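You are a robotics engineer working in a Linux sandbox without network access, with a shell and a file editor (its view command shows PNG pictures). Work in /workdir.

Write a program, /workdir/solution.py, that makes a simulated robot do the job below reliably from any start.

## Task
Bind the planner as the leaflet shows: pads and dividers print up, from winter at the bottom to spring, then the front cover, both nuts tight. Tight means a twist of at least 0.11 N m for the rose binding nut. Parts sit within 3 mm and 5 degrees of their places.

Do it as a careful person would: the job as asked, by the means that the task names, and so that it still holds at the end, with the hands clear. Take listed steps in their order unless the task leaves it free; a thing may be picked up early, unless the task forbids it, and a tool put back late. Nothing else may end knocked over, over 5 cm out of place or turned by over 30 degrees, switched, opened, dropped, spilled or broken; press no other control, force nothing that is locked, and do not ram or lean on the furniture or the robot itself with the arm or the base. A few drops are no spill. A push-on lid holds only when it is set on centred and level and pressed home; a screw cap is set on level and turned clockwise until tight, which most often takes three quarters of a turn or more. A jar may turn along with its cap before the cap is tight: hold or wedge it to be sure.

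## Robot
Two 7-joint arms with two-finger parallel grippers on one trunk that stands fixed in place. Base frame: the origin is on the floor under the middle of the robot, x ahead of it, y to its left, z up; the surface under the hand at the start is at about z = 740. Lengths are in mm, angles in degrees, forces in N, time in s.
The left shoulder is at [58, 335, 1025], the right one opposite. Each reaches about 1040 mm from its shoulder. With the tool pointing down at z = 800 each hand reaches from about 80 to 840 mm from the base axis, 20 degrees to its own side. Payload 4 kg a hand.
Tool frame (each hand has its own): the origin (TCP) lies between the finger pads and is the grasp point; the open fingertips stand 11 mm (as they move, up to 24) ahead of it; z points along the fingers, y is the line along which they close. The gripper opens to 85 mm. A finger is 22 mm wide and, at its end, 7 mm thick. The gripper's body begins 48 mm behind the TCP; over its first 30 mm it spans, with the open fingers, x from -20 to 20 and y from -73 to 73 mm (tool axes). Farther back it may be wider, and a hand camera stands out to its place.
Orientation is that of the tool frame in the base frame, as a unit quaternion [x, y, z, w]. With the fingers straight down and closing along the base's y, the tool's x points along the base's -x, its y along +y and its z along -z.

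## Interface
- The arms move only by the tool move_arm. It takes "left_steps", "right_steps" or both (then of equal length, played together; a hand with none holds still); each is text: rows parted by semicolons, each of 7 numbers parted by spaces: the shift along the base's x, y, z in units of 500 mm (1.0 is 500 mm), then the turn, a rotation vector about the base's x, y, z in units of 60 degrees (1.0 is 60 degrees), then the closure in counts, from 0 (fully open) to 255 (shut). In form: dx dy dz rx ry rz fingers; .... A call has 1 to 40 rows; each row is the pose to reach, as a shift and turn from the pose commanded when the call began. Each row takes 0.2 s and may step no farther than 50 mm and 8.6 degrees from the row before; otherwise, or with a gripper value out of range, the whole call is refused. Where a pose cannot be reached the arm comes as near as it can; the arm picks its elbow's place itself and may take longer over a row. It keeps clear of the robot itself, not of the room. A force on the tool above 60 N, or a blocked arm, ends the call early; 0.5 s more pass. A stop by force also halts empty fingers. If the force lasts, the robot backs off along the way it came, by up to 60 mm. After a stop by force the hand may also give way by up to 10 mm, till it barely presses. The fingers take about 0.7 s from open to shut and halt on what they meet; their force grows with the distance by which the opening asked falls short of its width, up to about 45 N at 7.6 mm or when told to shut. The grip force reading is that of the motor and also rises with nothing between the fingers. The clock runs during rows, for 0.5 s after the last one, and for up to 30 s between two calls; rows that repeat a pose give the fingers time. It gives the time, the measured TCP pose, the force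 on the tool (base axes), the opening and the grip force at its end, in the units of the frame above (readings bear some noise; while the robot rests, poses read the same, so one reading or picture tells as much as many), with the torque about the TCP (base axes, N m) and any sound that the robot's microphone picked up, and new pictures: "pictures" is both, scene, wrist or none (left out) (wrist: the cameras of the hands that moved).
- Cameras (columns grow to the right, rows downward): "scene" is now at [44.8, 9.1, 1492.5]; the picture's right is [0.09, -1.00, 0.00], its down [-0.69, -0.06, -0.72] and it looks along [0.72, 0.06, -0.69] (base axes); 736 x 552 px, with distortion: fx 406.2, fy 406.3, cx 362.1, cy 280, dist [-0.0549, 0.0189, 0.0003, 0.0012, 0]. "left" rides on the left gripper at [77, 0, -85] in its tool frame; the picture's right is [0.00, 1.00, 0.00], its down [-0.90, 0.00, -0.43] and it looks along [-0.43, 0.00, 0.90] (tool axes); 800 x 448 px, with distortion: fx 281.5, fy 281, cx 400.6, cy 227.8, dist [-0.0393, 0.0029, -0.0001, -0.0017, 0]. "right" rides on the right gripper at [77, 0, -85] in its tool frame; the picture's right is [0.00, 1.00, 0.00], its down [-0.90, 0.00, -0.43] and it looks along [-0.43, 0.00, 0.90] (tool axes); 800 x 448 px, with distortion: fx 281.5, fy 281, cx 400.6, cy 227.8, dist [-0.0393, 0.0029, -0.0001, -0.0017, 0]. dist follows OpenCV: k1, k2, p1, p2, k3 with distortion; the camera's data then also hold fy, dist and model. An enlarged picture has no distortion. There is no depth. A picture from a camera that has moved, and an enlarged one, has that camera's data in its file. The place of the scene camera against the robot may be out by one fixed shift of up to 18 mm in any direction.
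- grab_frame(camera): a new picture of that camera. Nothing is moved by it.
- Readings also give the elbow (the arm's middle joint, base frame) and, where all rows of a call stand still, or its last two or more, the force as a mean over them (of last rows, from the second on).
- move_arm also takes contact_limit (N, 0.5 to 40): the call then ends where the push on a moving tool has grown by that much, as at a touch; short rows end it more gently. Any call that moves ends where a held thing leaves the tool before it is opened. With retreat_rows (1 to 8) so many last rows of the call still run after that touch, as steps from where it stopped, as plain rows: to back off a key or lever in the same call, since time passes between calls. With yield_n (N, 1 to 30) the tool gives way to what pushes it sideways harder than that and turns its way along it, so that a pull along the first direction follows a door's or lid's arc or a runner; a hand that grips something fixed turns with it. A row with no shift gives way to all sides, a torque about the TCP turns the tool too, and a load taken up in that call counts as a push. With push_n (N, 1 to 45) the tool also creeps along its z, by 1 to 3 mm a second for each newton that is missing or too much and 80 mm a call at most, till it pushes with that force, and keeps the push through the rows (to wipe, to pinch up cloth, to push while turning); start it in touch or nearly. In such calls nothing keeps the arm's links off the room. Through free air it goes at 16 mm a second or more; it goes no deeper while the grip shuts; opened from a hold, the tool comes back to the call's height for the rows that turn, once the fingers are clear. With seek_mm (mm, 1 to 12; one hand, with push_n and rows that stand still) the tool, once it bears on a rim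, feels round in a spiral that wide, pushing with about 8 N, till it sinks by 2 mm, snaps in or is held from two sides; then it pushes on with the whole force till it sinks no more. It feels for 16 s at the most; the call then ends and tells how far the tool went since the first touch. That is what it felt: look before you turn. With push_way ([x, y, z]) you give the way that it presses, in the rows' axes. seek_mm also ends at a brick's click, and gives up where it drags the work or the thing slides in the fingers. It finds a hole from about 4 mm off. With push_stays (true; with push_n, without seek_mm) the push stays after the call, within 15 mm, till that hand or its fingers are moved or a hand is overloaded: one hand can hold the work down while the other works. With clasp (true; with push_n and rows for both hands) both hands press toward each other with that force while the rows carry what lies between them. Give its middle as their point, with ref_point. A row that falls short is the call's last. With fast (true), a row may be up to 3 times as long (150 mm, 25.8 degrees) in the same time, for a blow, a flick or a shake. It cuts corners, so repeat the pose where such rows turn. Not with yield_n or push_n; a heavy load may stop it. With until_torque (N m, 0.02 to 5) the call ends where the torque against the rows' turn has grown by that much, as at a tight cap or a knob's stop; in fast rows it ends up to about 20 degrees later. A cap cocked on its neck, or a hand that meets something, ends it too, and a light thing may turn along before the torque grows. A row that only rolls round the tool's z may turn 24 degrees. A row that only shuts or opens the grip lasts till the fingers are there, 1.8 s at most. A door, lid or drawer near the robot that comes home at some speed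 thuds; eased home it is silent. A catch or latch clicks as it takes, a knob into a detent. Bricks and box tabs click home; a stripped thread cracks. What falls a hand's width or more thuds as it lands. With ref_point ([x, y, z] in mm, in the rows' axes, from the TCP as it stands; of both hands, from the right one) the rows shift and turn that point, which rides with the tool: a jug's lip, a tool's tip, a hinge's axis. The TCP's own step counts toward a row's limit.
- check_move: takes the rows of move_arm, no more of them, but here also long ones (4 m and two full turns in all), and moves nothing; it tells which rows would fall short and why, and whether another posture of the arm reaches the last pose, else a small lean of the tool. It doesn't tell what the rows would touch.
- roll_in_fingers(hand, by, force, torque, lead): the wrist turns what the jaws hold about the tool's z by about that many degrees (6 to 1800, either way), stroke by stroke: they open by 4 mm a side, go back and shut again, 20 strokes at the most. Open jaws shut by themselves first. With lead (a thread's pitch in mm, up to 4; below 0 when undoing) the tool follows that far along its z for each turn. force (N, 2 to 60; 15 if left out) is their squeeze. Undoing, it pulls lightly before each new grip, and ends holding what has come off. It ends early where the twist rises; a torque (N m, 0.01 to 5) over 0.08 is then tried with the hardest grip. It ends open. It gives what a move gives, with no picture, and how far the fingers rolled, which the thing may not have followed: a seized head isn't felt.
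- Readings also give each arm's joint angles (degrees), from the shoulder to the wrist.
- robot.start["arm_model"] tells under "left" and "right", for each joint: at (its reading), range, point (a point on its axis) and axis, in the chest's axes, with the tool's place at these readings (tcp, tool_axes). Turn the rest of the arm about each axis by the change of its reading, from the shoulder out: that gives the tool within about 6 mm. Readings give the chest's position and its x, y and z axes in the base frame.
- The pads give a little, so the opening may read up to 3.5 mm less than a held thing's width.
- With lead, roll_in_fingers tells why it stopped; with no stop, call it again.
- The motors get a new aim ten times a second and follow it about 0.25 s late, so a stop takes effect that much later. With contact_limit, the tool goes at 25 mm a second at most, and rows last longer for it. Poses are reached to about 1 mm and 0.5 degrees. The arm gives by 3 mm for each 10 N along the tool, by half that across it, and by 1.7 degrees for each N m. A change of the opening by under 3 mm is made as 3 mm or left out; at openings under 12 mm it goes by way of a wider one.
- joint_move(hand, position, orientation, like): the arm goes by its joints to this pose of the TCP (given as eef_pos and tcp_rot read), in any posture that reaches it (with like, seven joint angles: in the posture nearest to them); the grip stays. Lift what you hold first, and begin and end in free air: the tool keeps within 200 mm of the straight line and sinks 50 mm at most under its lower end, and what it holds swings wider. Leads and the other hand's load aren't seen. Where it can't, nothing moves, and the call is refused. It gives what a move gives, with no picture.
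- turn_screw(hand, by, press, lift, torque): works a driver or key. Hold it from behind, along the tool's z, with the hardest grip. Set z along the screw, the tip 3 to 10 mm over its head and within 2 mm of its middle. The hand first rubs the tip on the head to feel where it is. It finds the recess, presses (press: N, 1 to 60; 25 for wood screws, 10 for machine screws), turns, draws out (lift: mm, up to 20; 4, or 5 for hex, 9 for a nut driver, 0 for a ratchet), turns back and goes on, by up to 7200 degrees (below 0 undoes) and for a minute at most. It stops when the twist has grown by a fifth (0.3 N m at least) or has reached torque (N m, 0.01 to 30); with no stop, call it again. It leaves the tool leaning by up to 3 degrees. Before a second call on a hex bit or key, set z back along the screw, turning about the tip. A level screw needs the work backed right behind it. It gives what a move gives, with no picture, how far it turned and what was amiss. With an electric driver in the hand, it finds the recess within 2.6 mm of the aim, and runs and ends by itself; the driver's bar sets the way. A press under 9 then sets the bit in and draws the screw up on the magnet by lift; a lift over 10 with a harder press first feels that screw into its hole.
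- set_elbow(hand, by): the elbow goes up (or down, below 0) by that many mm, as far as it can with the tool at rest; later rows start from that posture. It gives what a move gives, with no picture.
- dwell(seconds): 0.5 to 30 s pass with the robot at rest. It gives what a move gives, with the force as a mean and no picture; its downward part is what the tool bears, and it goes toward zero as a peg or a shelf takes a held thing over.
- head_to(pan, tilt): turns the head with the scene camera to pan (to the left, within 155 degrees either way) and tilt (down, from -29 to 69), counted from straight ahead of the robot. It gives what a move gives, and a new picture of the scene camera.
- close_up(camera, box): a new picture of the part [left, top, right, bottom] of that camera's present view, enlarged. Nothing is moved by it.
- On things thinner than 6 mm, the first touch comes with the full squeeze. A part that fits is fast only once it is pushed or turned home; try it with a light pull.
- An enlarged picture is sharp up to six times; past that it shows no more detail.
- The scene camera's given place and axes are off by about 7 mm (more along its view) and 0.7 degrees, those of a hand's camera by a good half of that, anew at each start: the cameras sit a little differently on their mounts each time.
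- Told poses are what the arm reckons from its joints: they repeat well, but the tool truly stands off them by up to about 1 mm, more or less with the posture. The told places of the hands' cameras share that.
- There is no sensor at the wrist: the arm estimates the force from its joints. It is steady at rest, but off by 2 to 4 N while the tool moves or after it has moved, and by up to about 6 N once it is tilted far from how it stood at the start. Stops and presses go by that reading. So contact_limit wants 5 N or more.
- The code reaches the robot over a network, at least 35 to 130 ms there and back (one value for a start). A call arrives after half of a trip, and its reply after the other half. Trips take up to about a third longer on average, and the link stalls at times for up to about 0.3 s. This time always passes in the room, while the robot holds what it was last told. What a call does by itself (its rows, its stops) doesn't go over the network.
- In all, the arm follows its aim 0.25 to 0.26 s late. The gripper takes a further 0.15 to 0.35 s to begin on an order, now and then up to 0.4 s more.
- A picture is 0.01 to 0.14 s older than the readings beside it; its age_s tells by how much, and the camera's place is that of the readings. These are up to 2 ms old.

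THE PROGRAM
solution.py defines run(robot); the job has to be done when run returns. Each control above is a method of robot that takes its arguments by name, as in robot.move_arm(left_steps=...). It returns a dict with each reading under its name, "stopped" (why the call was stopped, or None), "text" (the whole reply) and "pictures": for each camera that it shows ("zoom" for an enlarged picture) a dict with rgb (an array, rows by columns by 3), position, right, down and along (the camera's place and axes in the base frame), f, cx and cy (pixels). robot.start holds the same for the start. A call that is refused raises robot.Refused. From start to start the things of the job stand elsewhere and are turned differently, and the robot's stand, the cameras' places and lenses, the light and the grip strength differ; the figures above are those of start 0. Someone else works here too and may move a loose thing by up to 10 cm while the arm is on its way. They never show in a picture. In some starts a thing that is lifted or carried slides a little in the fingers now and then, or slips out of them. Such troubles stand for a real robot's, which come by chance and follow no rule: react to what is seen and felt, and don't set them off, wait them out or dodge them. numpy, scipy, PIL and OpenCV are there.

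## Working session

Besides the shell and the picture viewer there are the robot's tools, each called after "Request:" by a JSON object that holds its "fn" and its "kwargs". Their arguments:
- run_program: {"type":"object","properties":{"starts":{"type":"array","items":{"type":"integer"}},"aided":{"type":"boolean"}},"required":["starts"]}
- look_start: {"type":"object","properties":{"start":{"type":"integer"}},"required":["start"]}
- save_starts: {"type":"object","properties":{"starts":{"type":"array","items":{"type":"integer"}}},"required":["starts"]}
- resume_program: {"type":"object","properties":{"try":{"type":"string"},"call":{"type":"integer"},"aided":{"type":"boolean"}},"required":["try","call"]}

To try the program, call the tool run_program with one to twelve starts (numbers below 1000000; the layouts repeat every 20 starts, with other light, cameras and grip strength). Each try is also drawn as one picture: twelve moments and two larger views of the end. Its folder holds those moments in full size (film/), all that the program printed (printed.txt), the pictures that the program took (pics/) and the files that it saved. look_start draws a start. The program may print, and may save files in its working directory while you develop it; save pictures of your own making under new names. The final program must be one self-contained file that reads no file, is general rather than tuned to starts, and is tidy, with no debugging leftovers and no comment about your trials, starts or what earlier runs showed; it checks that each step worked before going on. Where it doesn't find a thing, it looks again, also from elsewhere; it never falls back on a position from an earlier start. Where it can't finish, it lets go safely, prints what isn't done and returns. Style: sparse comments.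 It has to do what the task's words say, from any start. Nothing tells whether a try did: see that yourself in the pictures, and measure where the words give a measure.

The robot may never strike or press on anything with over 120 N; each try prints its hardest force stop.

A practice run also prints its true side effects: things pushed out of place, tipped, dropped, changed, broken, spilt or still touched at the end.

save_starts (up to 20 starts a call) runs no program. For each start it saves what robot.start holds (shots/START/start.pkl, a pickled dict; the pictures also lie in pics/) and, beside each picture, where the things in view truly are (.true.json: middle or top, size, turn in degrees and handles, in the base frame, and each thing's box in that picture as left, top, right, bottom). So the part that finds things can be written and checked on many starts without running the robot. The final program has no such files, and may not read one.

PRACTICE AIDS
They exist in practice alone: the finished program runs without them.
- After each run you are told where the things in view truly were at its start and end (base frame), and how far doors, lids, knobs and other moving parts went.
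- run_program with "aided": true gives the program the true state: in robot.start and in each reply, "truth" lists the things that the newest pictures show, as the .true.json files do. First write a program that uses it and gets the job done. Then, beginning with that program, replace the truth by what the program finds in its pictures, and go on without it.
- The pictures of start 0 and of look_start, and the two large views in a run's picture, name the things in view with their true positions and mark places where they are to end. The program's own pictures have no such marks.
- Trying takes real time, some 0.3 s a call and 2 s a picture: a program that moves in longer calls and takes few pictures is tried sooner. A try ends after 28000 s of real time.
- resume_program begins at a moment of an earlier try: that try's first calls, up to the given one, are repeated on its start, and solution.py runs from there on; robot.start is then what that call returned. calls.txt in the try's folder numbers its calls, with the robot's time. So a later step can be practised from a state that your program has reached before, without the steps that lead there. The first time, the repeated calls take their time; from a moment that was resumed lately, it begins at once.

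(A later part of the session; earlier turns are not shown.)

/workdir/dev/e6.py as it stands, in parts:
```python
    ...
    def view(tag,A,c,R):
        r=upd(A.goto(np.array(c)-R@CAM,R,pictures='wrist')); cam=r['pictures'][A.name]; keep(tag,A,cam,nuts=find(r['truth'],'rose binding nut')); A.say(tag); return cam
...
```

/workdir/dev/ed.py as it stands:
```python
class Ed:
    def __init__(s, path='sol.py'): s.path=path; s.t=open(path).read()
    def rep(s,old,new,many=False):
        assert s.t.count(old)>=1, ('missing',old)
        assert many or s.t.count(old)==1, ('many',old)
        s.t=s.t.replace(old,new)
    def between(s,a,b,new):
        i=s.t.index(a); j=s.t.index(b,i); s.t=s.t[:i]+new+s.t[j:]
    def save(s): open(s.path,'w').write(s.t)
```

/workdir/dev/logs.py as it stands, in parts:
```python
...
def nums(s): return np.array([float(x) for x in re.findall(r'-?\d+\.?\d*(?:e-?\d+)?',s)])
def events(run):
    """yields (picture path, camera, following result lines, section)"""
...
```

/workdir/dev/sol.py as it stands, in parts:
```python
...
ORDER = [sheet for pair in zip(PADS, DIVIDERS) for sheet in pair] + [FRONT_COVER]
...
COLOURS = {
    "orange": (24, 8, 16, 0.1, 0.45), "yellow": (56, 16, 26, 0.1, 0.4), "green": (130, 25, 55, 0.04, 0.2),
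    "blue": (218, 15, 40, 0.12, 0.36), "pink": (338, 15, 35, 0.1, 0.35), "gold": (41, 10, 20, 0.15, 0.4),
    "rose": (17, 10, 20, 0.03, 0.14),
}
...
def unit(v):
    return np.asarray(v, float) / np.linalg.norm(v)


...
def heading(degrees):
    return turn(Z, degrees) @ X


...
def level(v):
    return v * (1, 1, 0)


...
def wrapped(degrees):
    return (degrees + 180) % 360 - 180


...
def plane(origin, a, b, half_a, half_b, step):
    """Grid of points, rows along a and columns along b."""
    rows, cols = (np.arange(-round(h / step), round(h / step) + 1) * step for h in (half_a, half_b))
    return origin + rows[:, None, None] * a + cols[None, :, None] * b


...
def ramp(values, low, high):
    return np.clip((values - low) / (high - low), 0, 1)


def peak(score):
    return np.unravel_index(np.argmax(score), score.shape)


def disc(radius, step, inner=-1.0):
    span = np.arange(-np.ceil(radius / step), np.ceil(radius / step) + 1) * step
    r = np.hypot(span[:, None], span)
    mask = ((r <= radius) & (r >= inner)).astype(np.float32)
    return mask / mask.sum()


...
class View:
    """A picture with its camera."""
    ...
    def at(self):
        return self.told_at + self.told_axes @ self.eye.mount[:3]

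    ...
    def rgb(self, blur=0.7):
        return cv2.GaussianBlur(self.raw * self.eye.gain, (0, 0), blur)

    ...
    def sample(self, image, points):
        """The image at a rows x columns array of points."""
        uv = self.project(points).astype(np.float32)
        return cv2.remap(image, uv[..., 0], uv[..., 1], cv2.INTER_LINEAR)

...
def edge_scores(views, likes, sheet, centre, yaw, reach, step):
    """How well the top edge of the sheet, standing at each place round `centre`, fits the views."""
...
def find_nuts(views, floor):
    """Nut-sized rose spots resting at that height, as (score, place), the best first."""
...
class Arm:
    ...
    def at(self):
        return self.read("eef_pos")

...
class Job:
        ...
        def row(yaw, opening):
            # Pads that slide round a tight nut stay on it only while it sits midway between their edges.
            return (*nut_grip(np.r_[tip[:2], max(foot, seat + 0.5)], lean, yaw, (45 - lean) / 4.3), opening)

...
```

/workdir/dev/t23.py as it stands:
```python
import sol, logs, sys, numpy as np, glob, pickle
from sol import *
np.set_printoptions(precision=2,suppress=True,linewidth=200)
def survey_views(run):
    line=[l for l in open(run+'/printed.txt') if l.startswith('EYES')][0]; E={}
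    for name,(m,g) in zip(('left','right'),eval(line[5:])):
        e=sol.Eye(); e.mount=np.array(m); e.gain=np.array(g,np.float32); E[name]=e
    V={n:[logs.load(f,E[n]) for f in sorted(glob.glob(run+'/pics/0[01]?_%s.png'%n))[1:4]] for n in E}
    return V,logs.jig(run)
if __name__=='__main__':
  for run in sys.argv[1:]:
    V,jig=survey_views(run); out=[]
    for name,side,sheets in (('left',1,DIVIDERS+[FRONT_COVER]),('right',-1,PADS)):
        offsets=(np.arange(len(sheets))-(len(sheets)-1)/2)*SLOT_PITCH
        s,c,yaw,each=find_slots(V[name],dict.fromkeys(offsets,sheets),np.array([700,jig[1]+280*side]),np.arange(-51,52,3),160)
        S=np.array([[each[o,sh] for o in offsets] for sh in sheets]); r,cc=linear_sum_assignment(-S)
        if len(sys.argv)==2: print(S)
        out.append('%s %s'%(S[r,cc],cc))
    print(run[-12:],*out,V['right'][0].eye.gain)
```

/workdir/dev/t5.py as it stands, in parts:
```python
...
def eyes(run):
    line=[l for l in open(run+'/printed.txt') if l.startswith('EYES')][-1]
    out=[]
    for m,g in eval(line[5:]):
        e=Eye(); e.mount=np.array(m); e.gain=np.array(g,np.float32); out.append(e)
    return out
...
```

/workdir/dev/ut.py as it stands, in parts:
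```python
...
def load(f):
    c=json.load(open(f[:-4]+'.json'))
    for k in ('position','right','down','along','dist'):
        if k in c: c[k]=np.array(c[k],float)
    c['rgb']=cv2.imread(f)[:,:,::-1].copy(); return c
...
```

View /workdir/v/a.png

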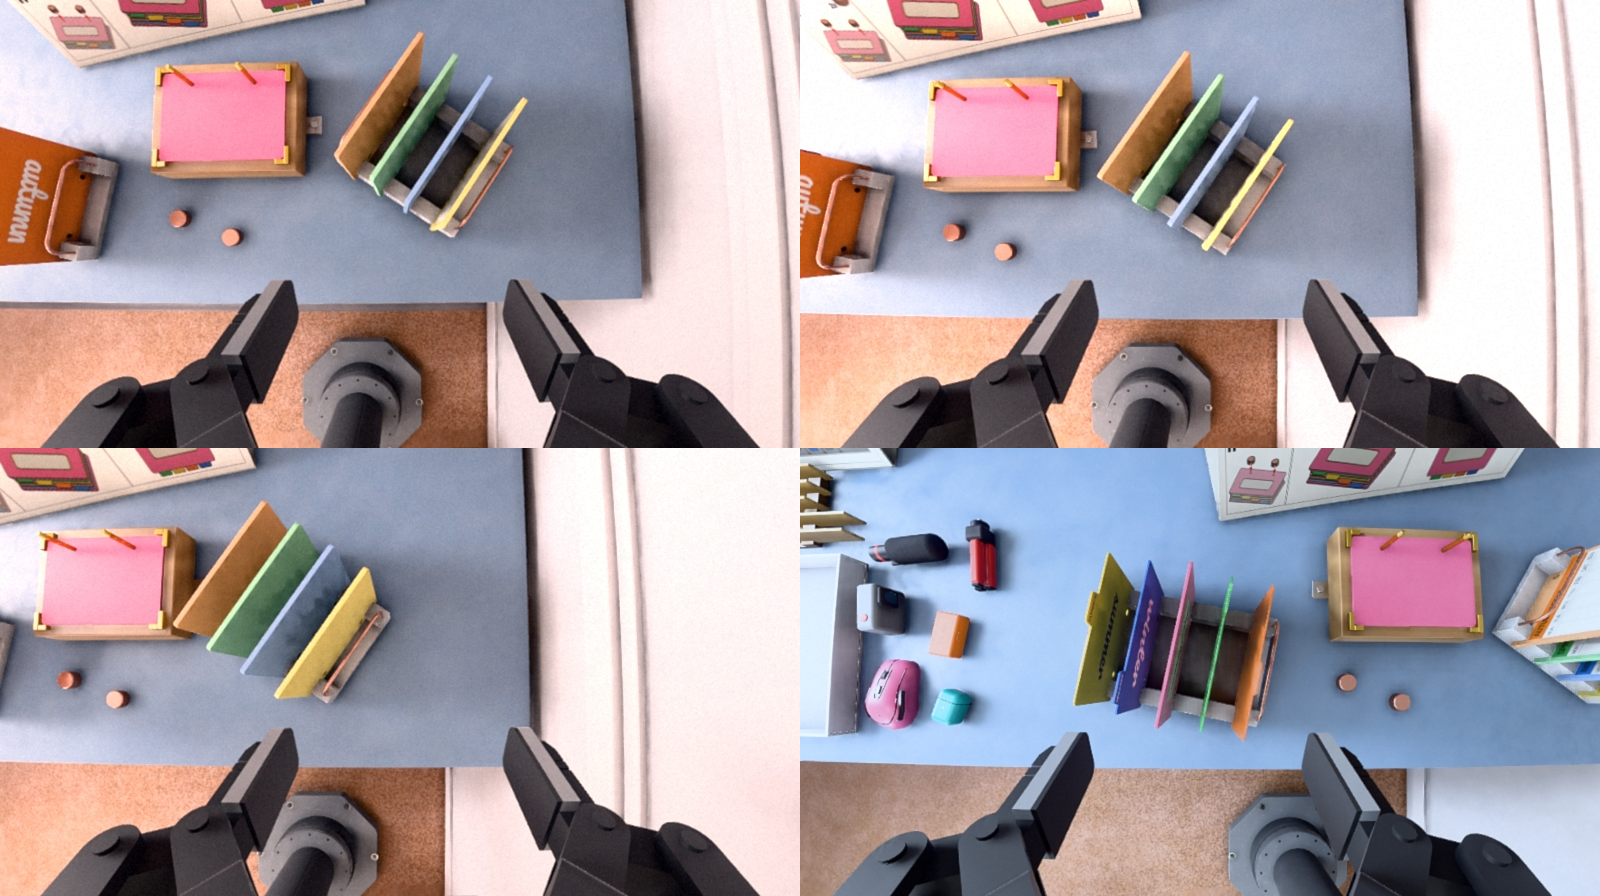

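```bash
cd /workdir/dev; cat > t24.py <<'EOF'
import sol, logs, sys, numpy as np, glob
from sol import *
from t23 import survey_views
np.set_printoptions(precision=2,suppress=True,linewidth=200)
V,jig=survey_views('../runs/036_start114')
for v in V['right']:
  for name,c in (('orange',[751,-132,853]),('yellow',[683,-231,853])):
    g=plane(np.array(c,float),heading(-34),heading(56),50,8,2)
    raw=v.sample(v.raw,g).mean(0); rgb=v.sample(v.rgb(),g).mean(0)
    hsv=cv2.cvtColor(rgb[None].astype(np.float32),cv2.COLOR_RGB2HSV)[0]
    print(name,raw[4],'hue',hsv[:,0].round(),'chroma',(hsv[:,1]*hsv[:,2]))
EOF
python3 t24.py; nproc; ls -d ../runs/023_* ../runs/031_* ../runs/036_* | xargs -P 4 -n 4 python3 t23.py; grep -A12 "## bind (autumn pad" ../runs/036_start114/printed.txt | grep find_edge
```

```text
orange [1.   0.76 0.55] hue [ 33.  33.  32.  32.  35.  29.   7. 225. 214.] chroma [0.3  0.3  0.32 0.33 0.3  0.25 0.11 0.11 0.19]
yellow [1.   0.91 0.55] hue [222. 217.  59.  58.  65.  65.  66. 179.  69.] chroma [0.03 0.03 0.02 0.19 0.32 0.28 0.1  0.02 0.03]
orange [1.   0.86 0.66] hue [ 33.  32.  32.  42.  55.  55. 217. 214. 214.] chroma [0.34 0.34 0.35 0.26 0.18 0.06 0.13 0.2  0.2 ]
yellow [1.   0.99 0.63] hue [222. 227.  52.  72.  82.  84.  74.  40. 244.] chroma [0.01 0.01 0.05 0.22 0.33 0.26 0.1  0.02 0.01]
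orange [1.   0.81 0.63] hue [ 32.  32.  31.  35.  41.  34. 309. 224. 221.] chroma [0.33 0.33 0.34 0.28 0.21 0.12 0.01 0.05 0.06]
yellow [1.   0.94 0.6 ] hue [ 53.  53.  53.  60.  72.  72.  75. 210. 210.] chroma [0.34 0.34 0.35 0.32 0.32 0.24 0.06 0.1  0.15]
2
/023_start28 [0.54 0.45 0.41 0.6  0.84] [3 0 4 1 2] [0.47 0.52 0.51 0.64] [1 3 0 2] [0.98 0.99 1.02]
/023_start29 [0.67 0.6  0.55 0.64 0.78] [3 0 4 1 2] [0.64 0.41 0.48 0.78] [1 3 0 2] [0.95 1.   1.05]
/023_start30 [0.33 0.37 0.31 0.5  0.52] [3 0 4 1 2] [0.67 0.42 0.57 0.76] [1 3 0 2] [0.96 1.01 1.04]
/023_start31 [0.48 0.37 0.36 0.55 0.74] [3 0 4 1 2] [0.44 0.65 0.61 0.78] [1 3 0 2] [1.04 1.01 0.96]
/023_start24 [0.55 0.36 0.42 0.45 0.71] [3 0 4 1 2] [0.54 0.26 0.53 0.6 ] [1 3 0 2] [0.93 1.01 1.06]
/023_start25 [0.38 0.36 0.29 0.48 0.6 ] [3 0 4 1 2] [0.52 0.37 0.57 0.82] [1 3 0 2] [0.98 1.01 1.02]
/023_start26 [0.33 0.56 0.35 0.56 0.62] [3 0 4 1 2] [0.49 0.5  0.5  0.78] [1 3 0 2] [0.96 1.01 1.02]
/023_start27 [0.53 0.58 0.43 0.65 0.75] [3 0 4 1 2] [0.62 0.32 0.42 0.75] [1 3 0 2] [0.95 1.   1.05]
/031_start32 [0.44 0.47 0.27 0.63 0.63] [3 0 4 1 2] [0.58 0.48 0.5  0.78] [1 3 0 2] [0.96 1.01 1.02]
/031_start33 [0.48 0.5  0.35 0.46 0.69] [3 0 4 1 2] [0.4  0.36 0.44 0.52] [1 3 0 2] [0.98 1.01 1.02]
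/031_start34 [0.45 0.39 0.25 0.53 0.39] [3 0 4 1 2] [0.74 0.1  0.4  0.69] [1 3 0 2] [0.9  0.98 1.12]
/031_start35 [0.28 0.41 0.23 0.48 0.47] [3 0 4 1 2] [0.62 0.5  0.59 0.78] [1 3 0 2] [0.98 0.99 1.04]
/023_start20 [0.49 0.44 0.43 0.59 0.7 ] [3 0 4 1 2] [0.56 0.44 0.59 0.62] [1 3 0 2] [0.94 1.   1.06]
/023_start21 [0.48 0.41 0.32 0.49 0.54] [3 0 4 1 2] [0.56 0.34 0.44 0.72] [1 3 0 2] [0.9  1.01 1.08]
/023_start22 [0.46 0.51 0.25 0.43 0.57] [3 0 4 1 2] [0.53 0.44 0.63 0.64] [1 3 0 2] [0.95 1.02 1.03]
/023_start23 [0.54 0.53 0.39 0.6  0.65] [3 0 4 1 2] [0.66 0.33 0.44 0.69] [1 3 0 2] [0.94 1.   1.06]
/031_start36 [0.51 0.52 0.56 0.47 0.73] [3 0 4 1 2] [0.63 0.63 0.56 0.83] [1 3 0 2] [0.98 0.99 1.02]
/031_start37 [0.4  0.5  0.27 0.54 0.63] [3 0 4 1 2] [0.62 0.4  0.54 0.71] [1 3 0 2] [0.96 0.99 1.04]
/031_start38 [0.38 0.4  0.43 0.42 0.65] [3 0 4 1 2] [0.65 0.59 0.64 0.85] [1 3 0 2] [0.98 0.99 1.02]
/031_start39 [0.54 0.43 0.28 0.51 0.51] [3 0 4 1 2] [0.66 0.15 0.34 0.66] [1 3 0 2] [0.88 1.   1.12]
/031_start43 [0.53 0.59 0.37 0.61 0.65] [3 0 4 1 2] [0.58 0.41 0.53 0.62] [1 3 0 2] [0.96 0.99 1.04]
/031_start46 [0.45 0.55 0.4  0.55 0.71] [3 0 4 1 2] [0.6  0.59 0.56 0.83] [1 3 0 2] [0.99 1.   1.01]
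/031_start47 [0.62 0.62 0.43 0.66 0.78] [3 0 4 1 2] [0.54 0.28 0.37 0.73] [1 3 0 2] [0.95 1.   1.05]
/031_start51 [0.49 0.45 0.35 0.48 0.69] [3 0 4 1 2] [0.58 0.54 0.48 0.9 ] [1 3 0 2] [0.94 1.03 1.04]
036_start111 [0.46 0.39 0.24 0.48 0.55] [3 0 4 1 2] [0.75 0.31 0.52 0.83] [1 3 0 2] [0.92 1.   1.08]
036_start114 [0.34 0.6  0.29 0.67 0.59] [3 0 4 1 2] [0.62 0.04 0.37 0.71] [1 3 0 2] [0.9  1.02 1.08]
036_start116 [0.74 0.54 0.43 0.61 0.71] [3 0 4 1 2] [0.57 0.56 0.55 0.74] [1 3 0 2] [0.97 1.   1.03]
036_start119 [0.52 0.59 0.36 0.52 0.73] [3 0 4 1 2] [0.46 0.4  0.61 0.62] [1 3 0 2] [1.   1.01 0.98]
036_start100 [0.4  0.5  0.38 0.67 0.56] [3 0 4 1 2] [0.57 0.52 0.57 0.78] [1 3 0 2] [0.95 1.   1.05]
036_start101 [0.44 0.52 0.25 0.47 0.51] [3 0 4 1 2] [0.65 0.45 0.54 0.83] [1 3 0 2] [0.94 1.01 1.04]
036_start103 [0.42 0.56 0.48 0.52 0.74] [3 0 4 1 2] [0.62 0.48 0.68 0.69] [1 3 0 2] [0.98 1.01 1.02]
036_start110 [0.35 0.36 0.22 0.46 0.44] [3 0 4 1 2] [0.66 0.31 0.42 0.79] [1 3 0 2] [0.92 1.   1.08]
   = find_edge (0.29, [ 749.67 -132.22  853.  ], -34.50)
```

```bash
cd /workdir/dev; cat > t25.py <<'EOF'
import sol, logs, sys, numpy as np, glob, pickle
from sol import *
np.set_printoptions(precision=2,suppress=True,linewidth=200)
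TOP=[0]
def likeness(self, colour):
    rgb=self.rgb()+cv2.GaussianBlur((ramp(self.raw,0.94,1)*np.maximum(TOP[0]-self.eye.gain,0)).astype(np.float32),(0,0),0.7)
    hue, saturation, value = cv2.split(cv2.cvtColor(rgb, cv2.COLOR_RGB2HSV))
    middle, near, far, least, full = COLOURS[colour]
    like = ramp(np.abs(wrapped(hue - middle)), far, near) * ramp(saturation * value, least, full)
    return like.astype(np.float32)
View.likeness=likeness
def tip_score(view, guess):
    step, below = 0.1, 2.0
    grid = plane(guess - below * Z, X, Y, 9, 9, step)
    gold = view.sample(view.likeness("gold"), grid)
    ring = disc(4.2, step, 3.2)
    span = (np.arange(len(ring)) - len(ring) // 2) * step
    away = unit(level(guess - view.at))
    ring *= span[:, None] * away[0] + span * away[1] > -1.5
    score = cv2.filter2D(gold, -1, disc(2.9, step)) - cv2.filter2D(gold, -1, ring / ring.sum())
    return score.max(), grid[peak(score)]
tops=(0,1.0,1.05,1.1); R={}
for run in sorted(glob.glob('../runs/023_*')+glob.glob('../runs/031_*')+glob.glob('../runs/036_*')):
    E=logs.eyes(run); nn=0
    for path,cam,res,sec in logs.events(run):
        for l in res:
            if 'None' in l: continue
            if l.startswith('= find_edge'):
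                n=logs.nums(l); sheet=next(s for s in ORDER if s.name in sec); v=logs.load(path,E[cam]); row=[]
                if 'zoom' in path: continue
                for TOP[0] in tops: row.append(edge_scores([v],[v.likeness(sheet.colour)],sheet,n[1:4],n[4],(3,3),0.5)[0].max())
                R.setdefault(sheet.name+(' low' if v.at[2]<975 else ''),[]).append((run[-3:],row))
            elif l.startswith('= find_tip'):
                v=logs.load(path,E[cam]); out=[]
                if 'zoom' not in path: continue
                for TOP[0] in tops: out.append(tip_score(v,logs.nums(l)[:3]))
                R.setdefault('tip',[]).append((run[-3:],[o[0] for o in out])); R.setdefault('tipshift',[]).append((run[-3:],[-np.linalg.norm(o[1]-out[0][1]) for o in out]))
            elif l.startswith('= find_nuts ((') and nn<6:
                n=logs.nums(l); v=logs.load(path,E[cam]); row=[]
                if n[3]!=740 or n[0]<0.6: continue
                nn+=1
                for TOP[0] in tops: row.append(max([s for s,p in find_nuts([v],740) if np.linalg.norm(p-n[1:4])<8]+[0]))
                R.setdefault('nuts',[]).append((run[-3:],row))
for k,v in sorted(R.items()):
    A=np.array([r for _,r in v]); print('%-20s'%k,len(A),'mean',A.mean(0),'p5',np.percentile(A,5,axis=0),'min',A.min(0),[v[i][0] for i in A.argmin(0)])
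EOF
time python3 t25.py
```

```text
autumn divider       32 mean [0.77 0.77 0.77 0.77] p5 [0.56 0.58 0.57 0.55] min [0.52 0.52 0.51 0.51] ['t39', 't39', 't39', 't39']
autumn divider low   32 mean [0.75 0.75 0.75 0.75] p5 [0.62 0.62 0.61 0.61] min [0.59 0.61 0.59 0.57] ['t39', 't39', 't21', 't21']
autumn pad           34 mean [0.63 0.71 0.74 0.75] p5 [0.39 0.57 0.58 0.58] min [0.29 0.5  0.55 0.55] ['114', 't36', 't27', 't27']
autumn pad low       33 mean [0.65 0.69 0.7  0.71] p5 [0.54 0.58 0.57 0.57] min [0.46 0.55 0.55 0.55] ['t34', 't27', 't27', 't27']
front cover          32 mean [0.83 0.86 0.86 0.85] p5 [0.68 0.76 0.76 0.74] min [0.66 0.7  0.71 0.72] ['t21', 't34', 't34', 't34']
front cover low      32 mean [0.88 0.89 0.89 0.88] p5 [0.82 0.83 0.83 0.81] min [0.78 0.83 0.83 0.77] ['t39', 't34', 't34', 't23']
nuts                 160 mean [0.95 0.95 0.95 0.95] p5 [0.91 0.91 0.91 0.91] min [0.68 0.68 0.68 0.68] ['111', '111', '111', '111']
spring divider       33 mean [0.92 0.92 0.92 0.92] p5 [0.86 0.86 0.86 0.86] min [0.82 0.82 0.82 0.82] ['111', '111', '111', '111']
spring divider low   33 mean [0.94 0.94 0.94 0.94] p5 [0.9 0.9 0.9 0.9] min [0.89 0.89 0.89 0.89] ['t51', 't51', 't51', 't51']
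spring pad           32 mean [0.92 0.92 0.92 0.92] p5 [0.84 0.84 0.84 0.84] min [0.76 0.76 0.76 0.76] ['t20', 't20', 't20', 't20']
spring pad low       32 mean [0.84 0.84 0.84 0.84] p5 [0.68 0.68 0.68 0.68] min [0.65 0.65 0.65 0.65] ['t20', 't20', 't20', 't20']
summer divider       32 mean [0.78 0.8  0.8  0.77] p5 [0.56 0.62 0.63 0.52] min [0.51 0.51 0.51 0.48] ['t34', 't34', 't34', 't21']
summer divider low   32 mean [0.87 0.88 0.88 0.86] p5 [0.72 0.75 0.73 0.74] min [0.67 0.7  0.66 0.57] ['t39', 't29', 't21', 't21']
summer pad           33 mean [0.78 0.81 0.83 0.82] p5 [0.64 0.65 0.65 0.65] min [0.64 0.64 0.64 0.64] ['t29', 't29', 't29', 't29']
summer pad low       33 mean [0.73 0.74 0.75 0.75] p5 [0.64 0.64 0.64 0.64] min [0.61 0.61 0.61 0.61] ['116', '116', '116', '116']
tip                  206 mean [0.96 0.96 0.97 0.97] p5 [0.89 0.92 0.92 0.92] min [0.87 0.89 0.89 0.89] ['t34', 't35', 't35', 't35']
tipshift             206 mean [ 0.   -0.01 -0.02 -0.03] p5 [ 0.   -0.1  -0.1  -0.14] min [-0.   -0.14 -0.22 -0.22] ['t20', 't39', '114', '114']
winter divider       33 mean [0.79 0.79 0.78 0.77] p5 [0.66 0.66 0.66 0.64] min [0.65 0.65 0.65 0.62] ['t25', 't25', 't25', '116']
winter divider low   33 mean [0.76 0.76 0.75 0.75] p5 [0.62 0.62 0.62 0.62] min [0.6 0.6 0.6 0.6] ['t21', 't21', 't21', 't21']
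winter pad           32 mean [0.72 0.72 0.73 0.73] p5 [0.56 0.56 0.58 0.58] min [0.55 0.55 0.55 0.55] ['t33', 't33', 't33', 't33']
winter pad low       32 mean [0.65 0.65 0.65 0.65] p5 [0.49 0.49 0.49 0.49] min [0.41 0.41 0.41 0.41] ['t22', 't22', 't22', 't22']
real	2m15.329s
user	1m33.760s
sys	0m13.931s
```

```bash
cd /workdir/dev; python3 - <<'EOF'
from ed import Ed
e=Ed()
e.rep("""    def rgb(self, blur=0.7):
        return cv2.GaussianBlur(self.raw * self.eye.gain, (0, 0), blur)
""","""    def rgb(self, blur=0.7, burnt=0.0):
        \"\"\"The balanced picture; an overexposed channel counts as `burnt` at least.\"\"\"
        lost = ramp(self.raw, 0.94, 1) * np.maximum(burnt - self.eye.gain, 0)
        return cv2.GaussianBlur(self.raw * self.eye.gain + lost, (0, 0), blur)
""")
e.rep("cv2.cvtColor(self.rgb(), cv2.COLOR_RGB2HSV)","cv2.cvtColor(self.rgb(burnt=1.05), cv2.COLOR_RGB2HSV)")
e.save()
EOF
python3 t23.py ../runs/036_start114 ../runs/031_start34 ../runs/031_start39 ../runs/036_start110 ../runs/023_start21; cp sol.py sol_v9.py; cat sol.py dbg.py > ../solution.py
```

```text
036_start114 [0.35 0.6  0.29 0.67 0.6 ] [3 0 4 1 2] [0.62 0.39 0.7  0.72] [1 3 0 2] [0.9  1.02 1.08]
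/031_start34 [0.45 0.38 0.26 0.53 0.46] [3 0 4 1 2] [0.73 0.4  0.67 0.72] [1 3 0 2] [0.9  0.98 1.12]
/031_start39 [0.54 0.44 0.28 0.51 0.73] [3 0 4 1 2] [0.66 0.4  0.6  0.67] [1 3 0 2] [0.88 1.   1.12]
036_start110 [0.35 0.36 0.23 0.46 0.49] [3 0 4 1 2] [0.66 0.36 0.46 0.79] [1 3 0 2] [0.92 1.   1.08]
/023_start21 [0.48 0.41 0.34 0.49 0.63] [3 0 4 1 2] [0.56 0.4  0.57 0.72] [1 3 0 2] [0.9  1.01 1.08]
```

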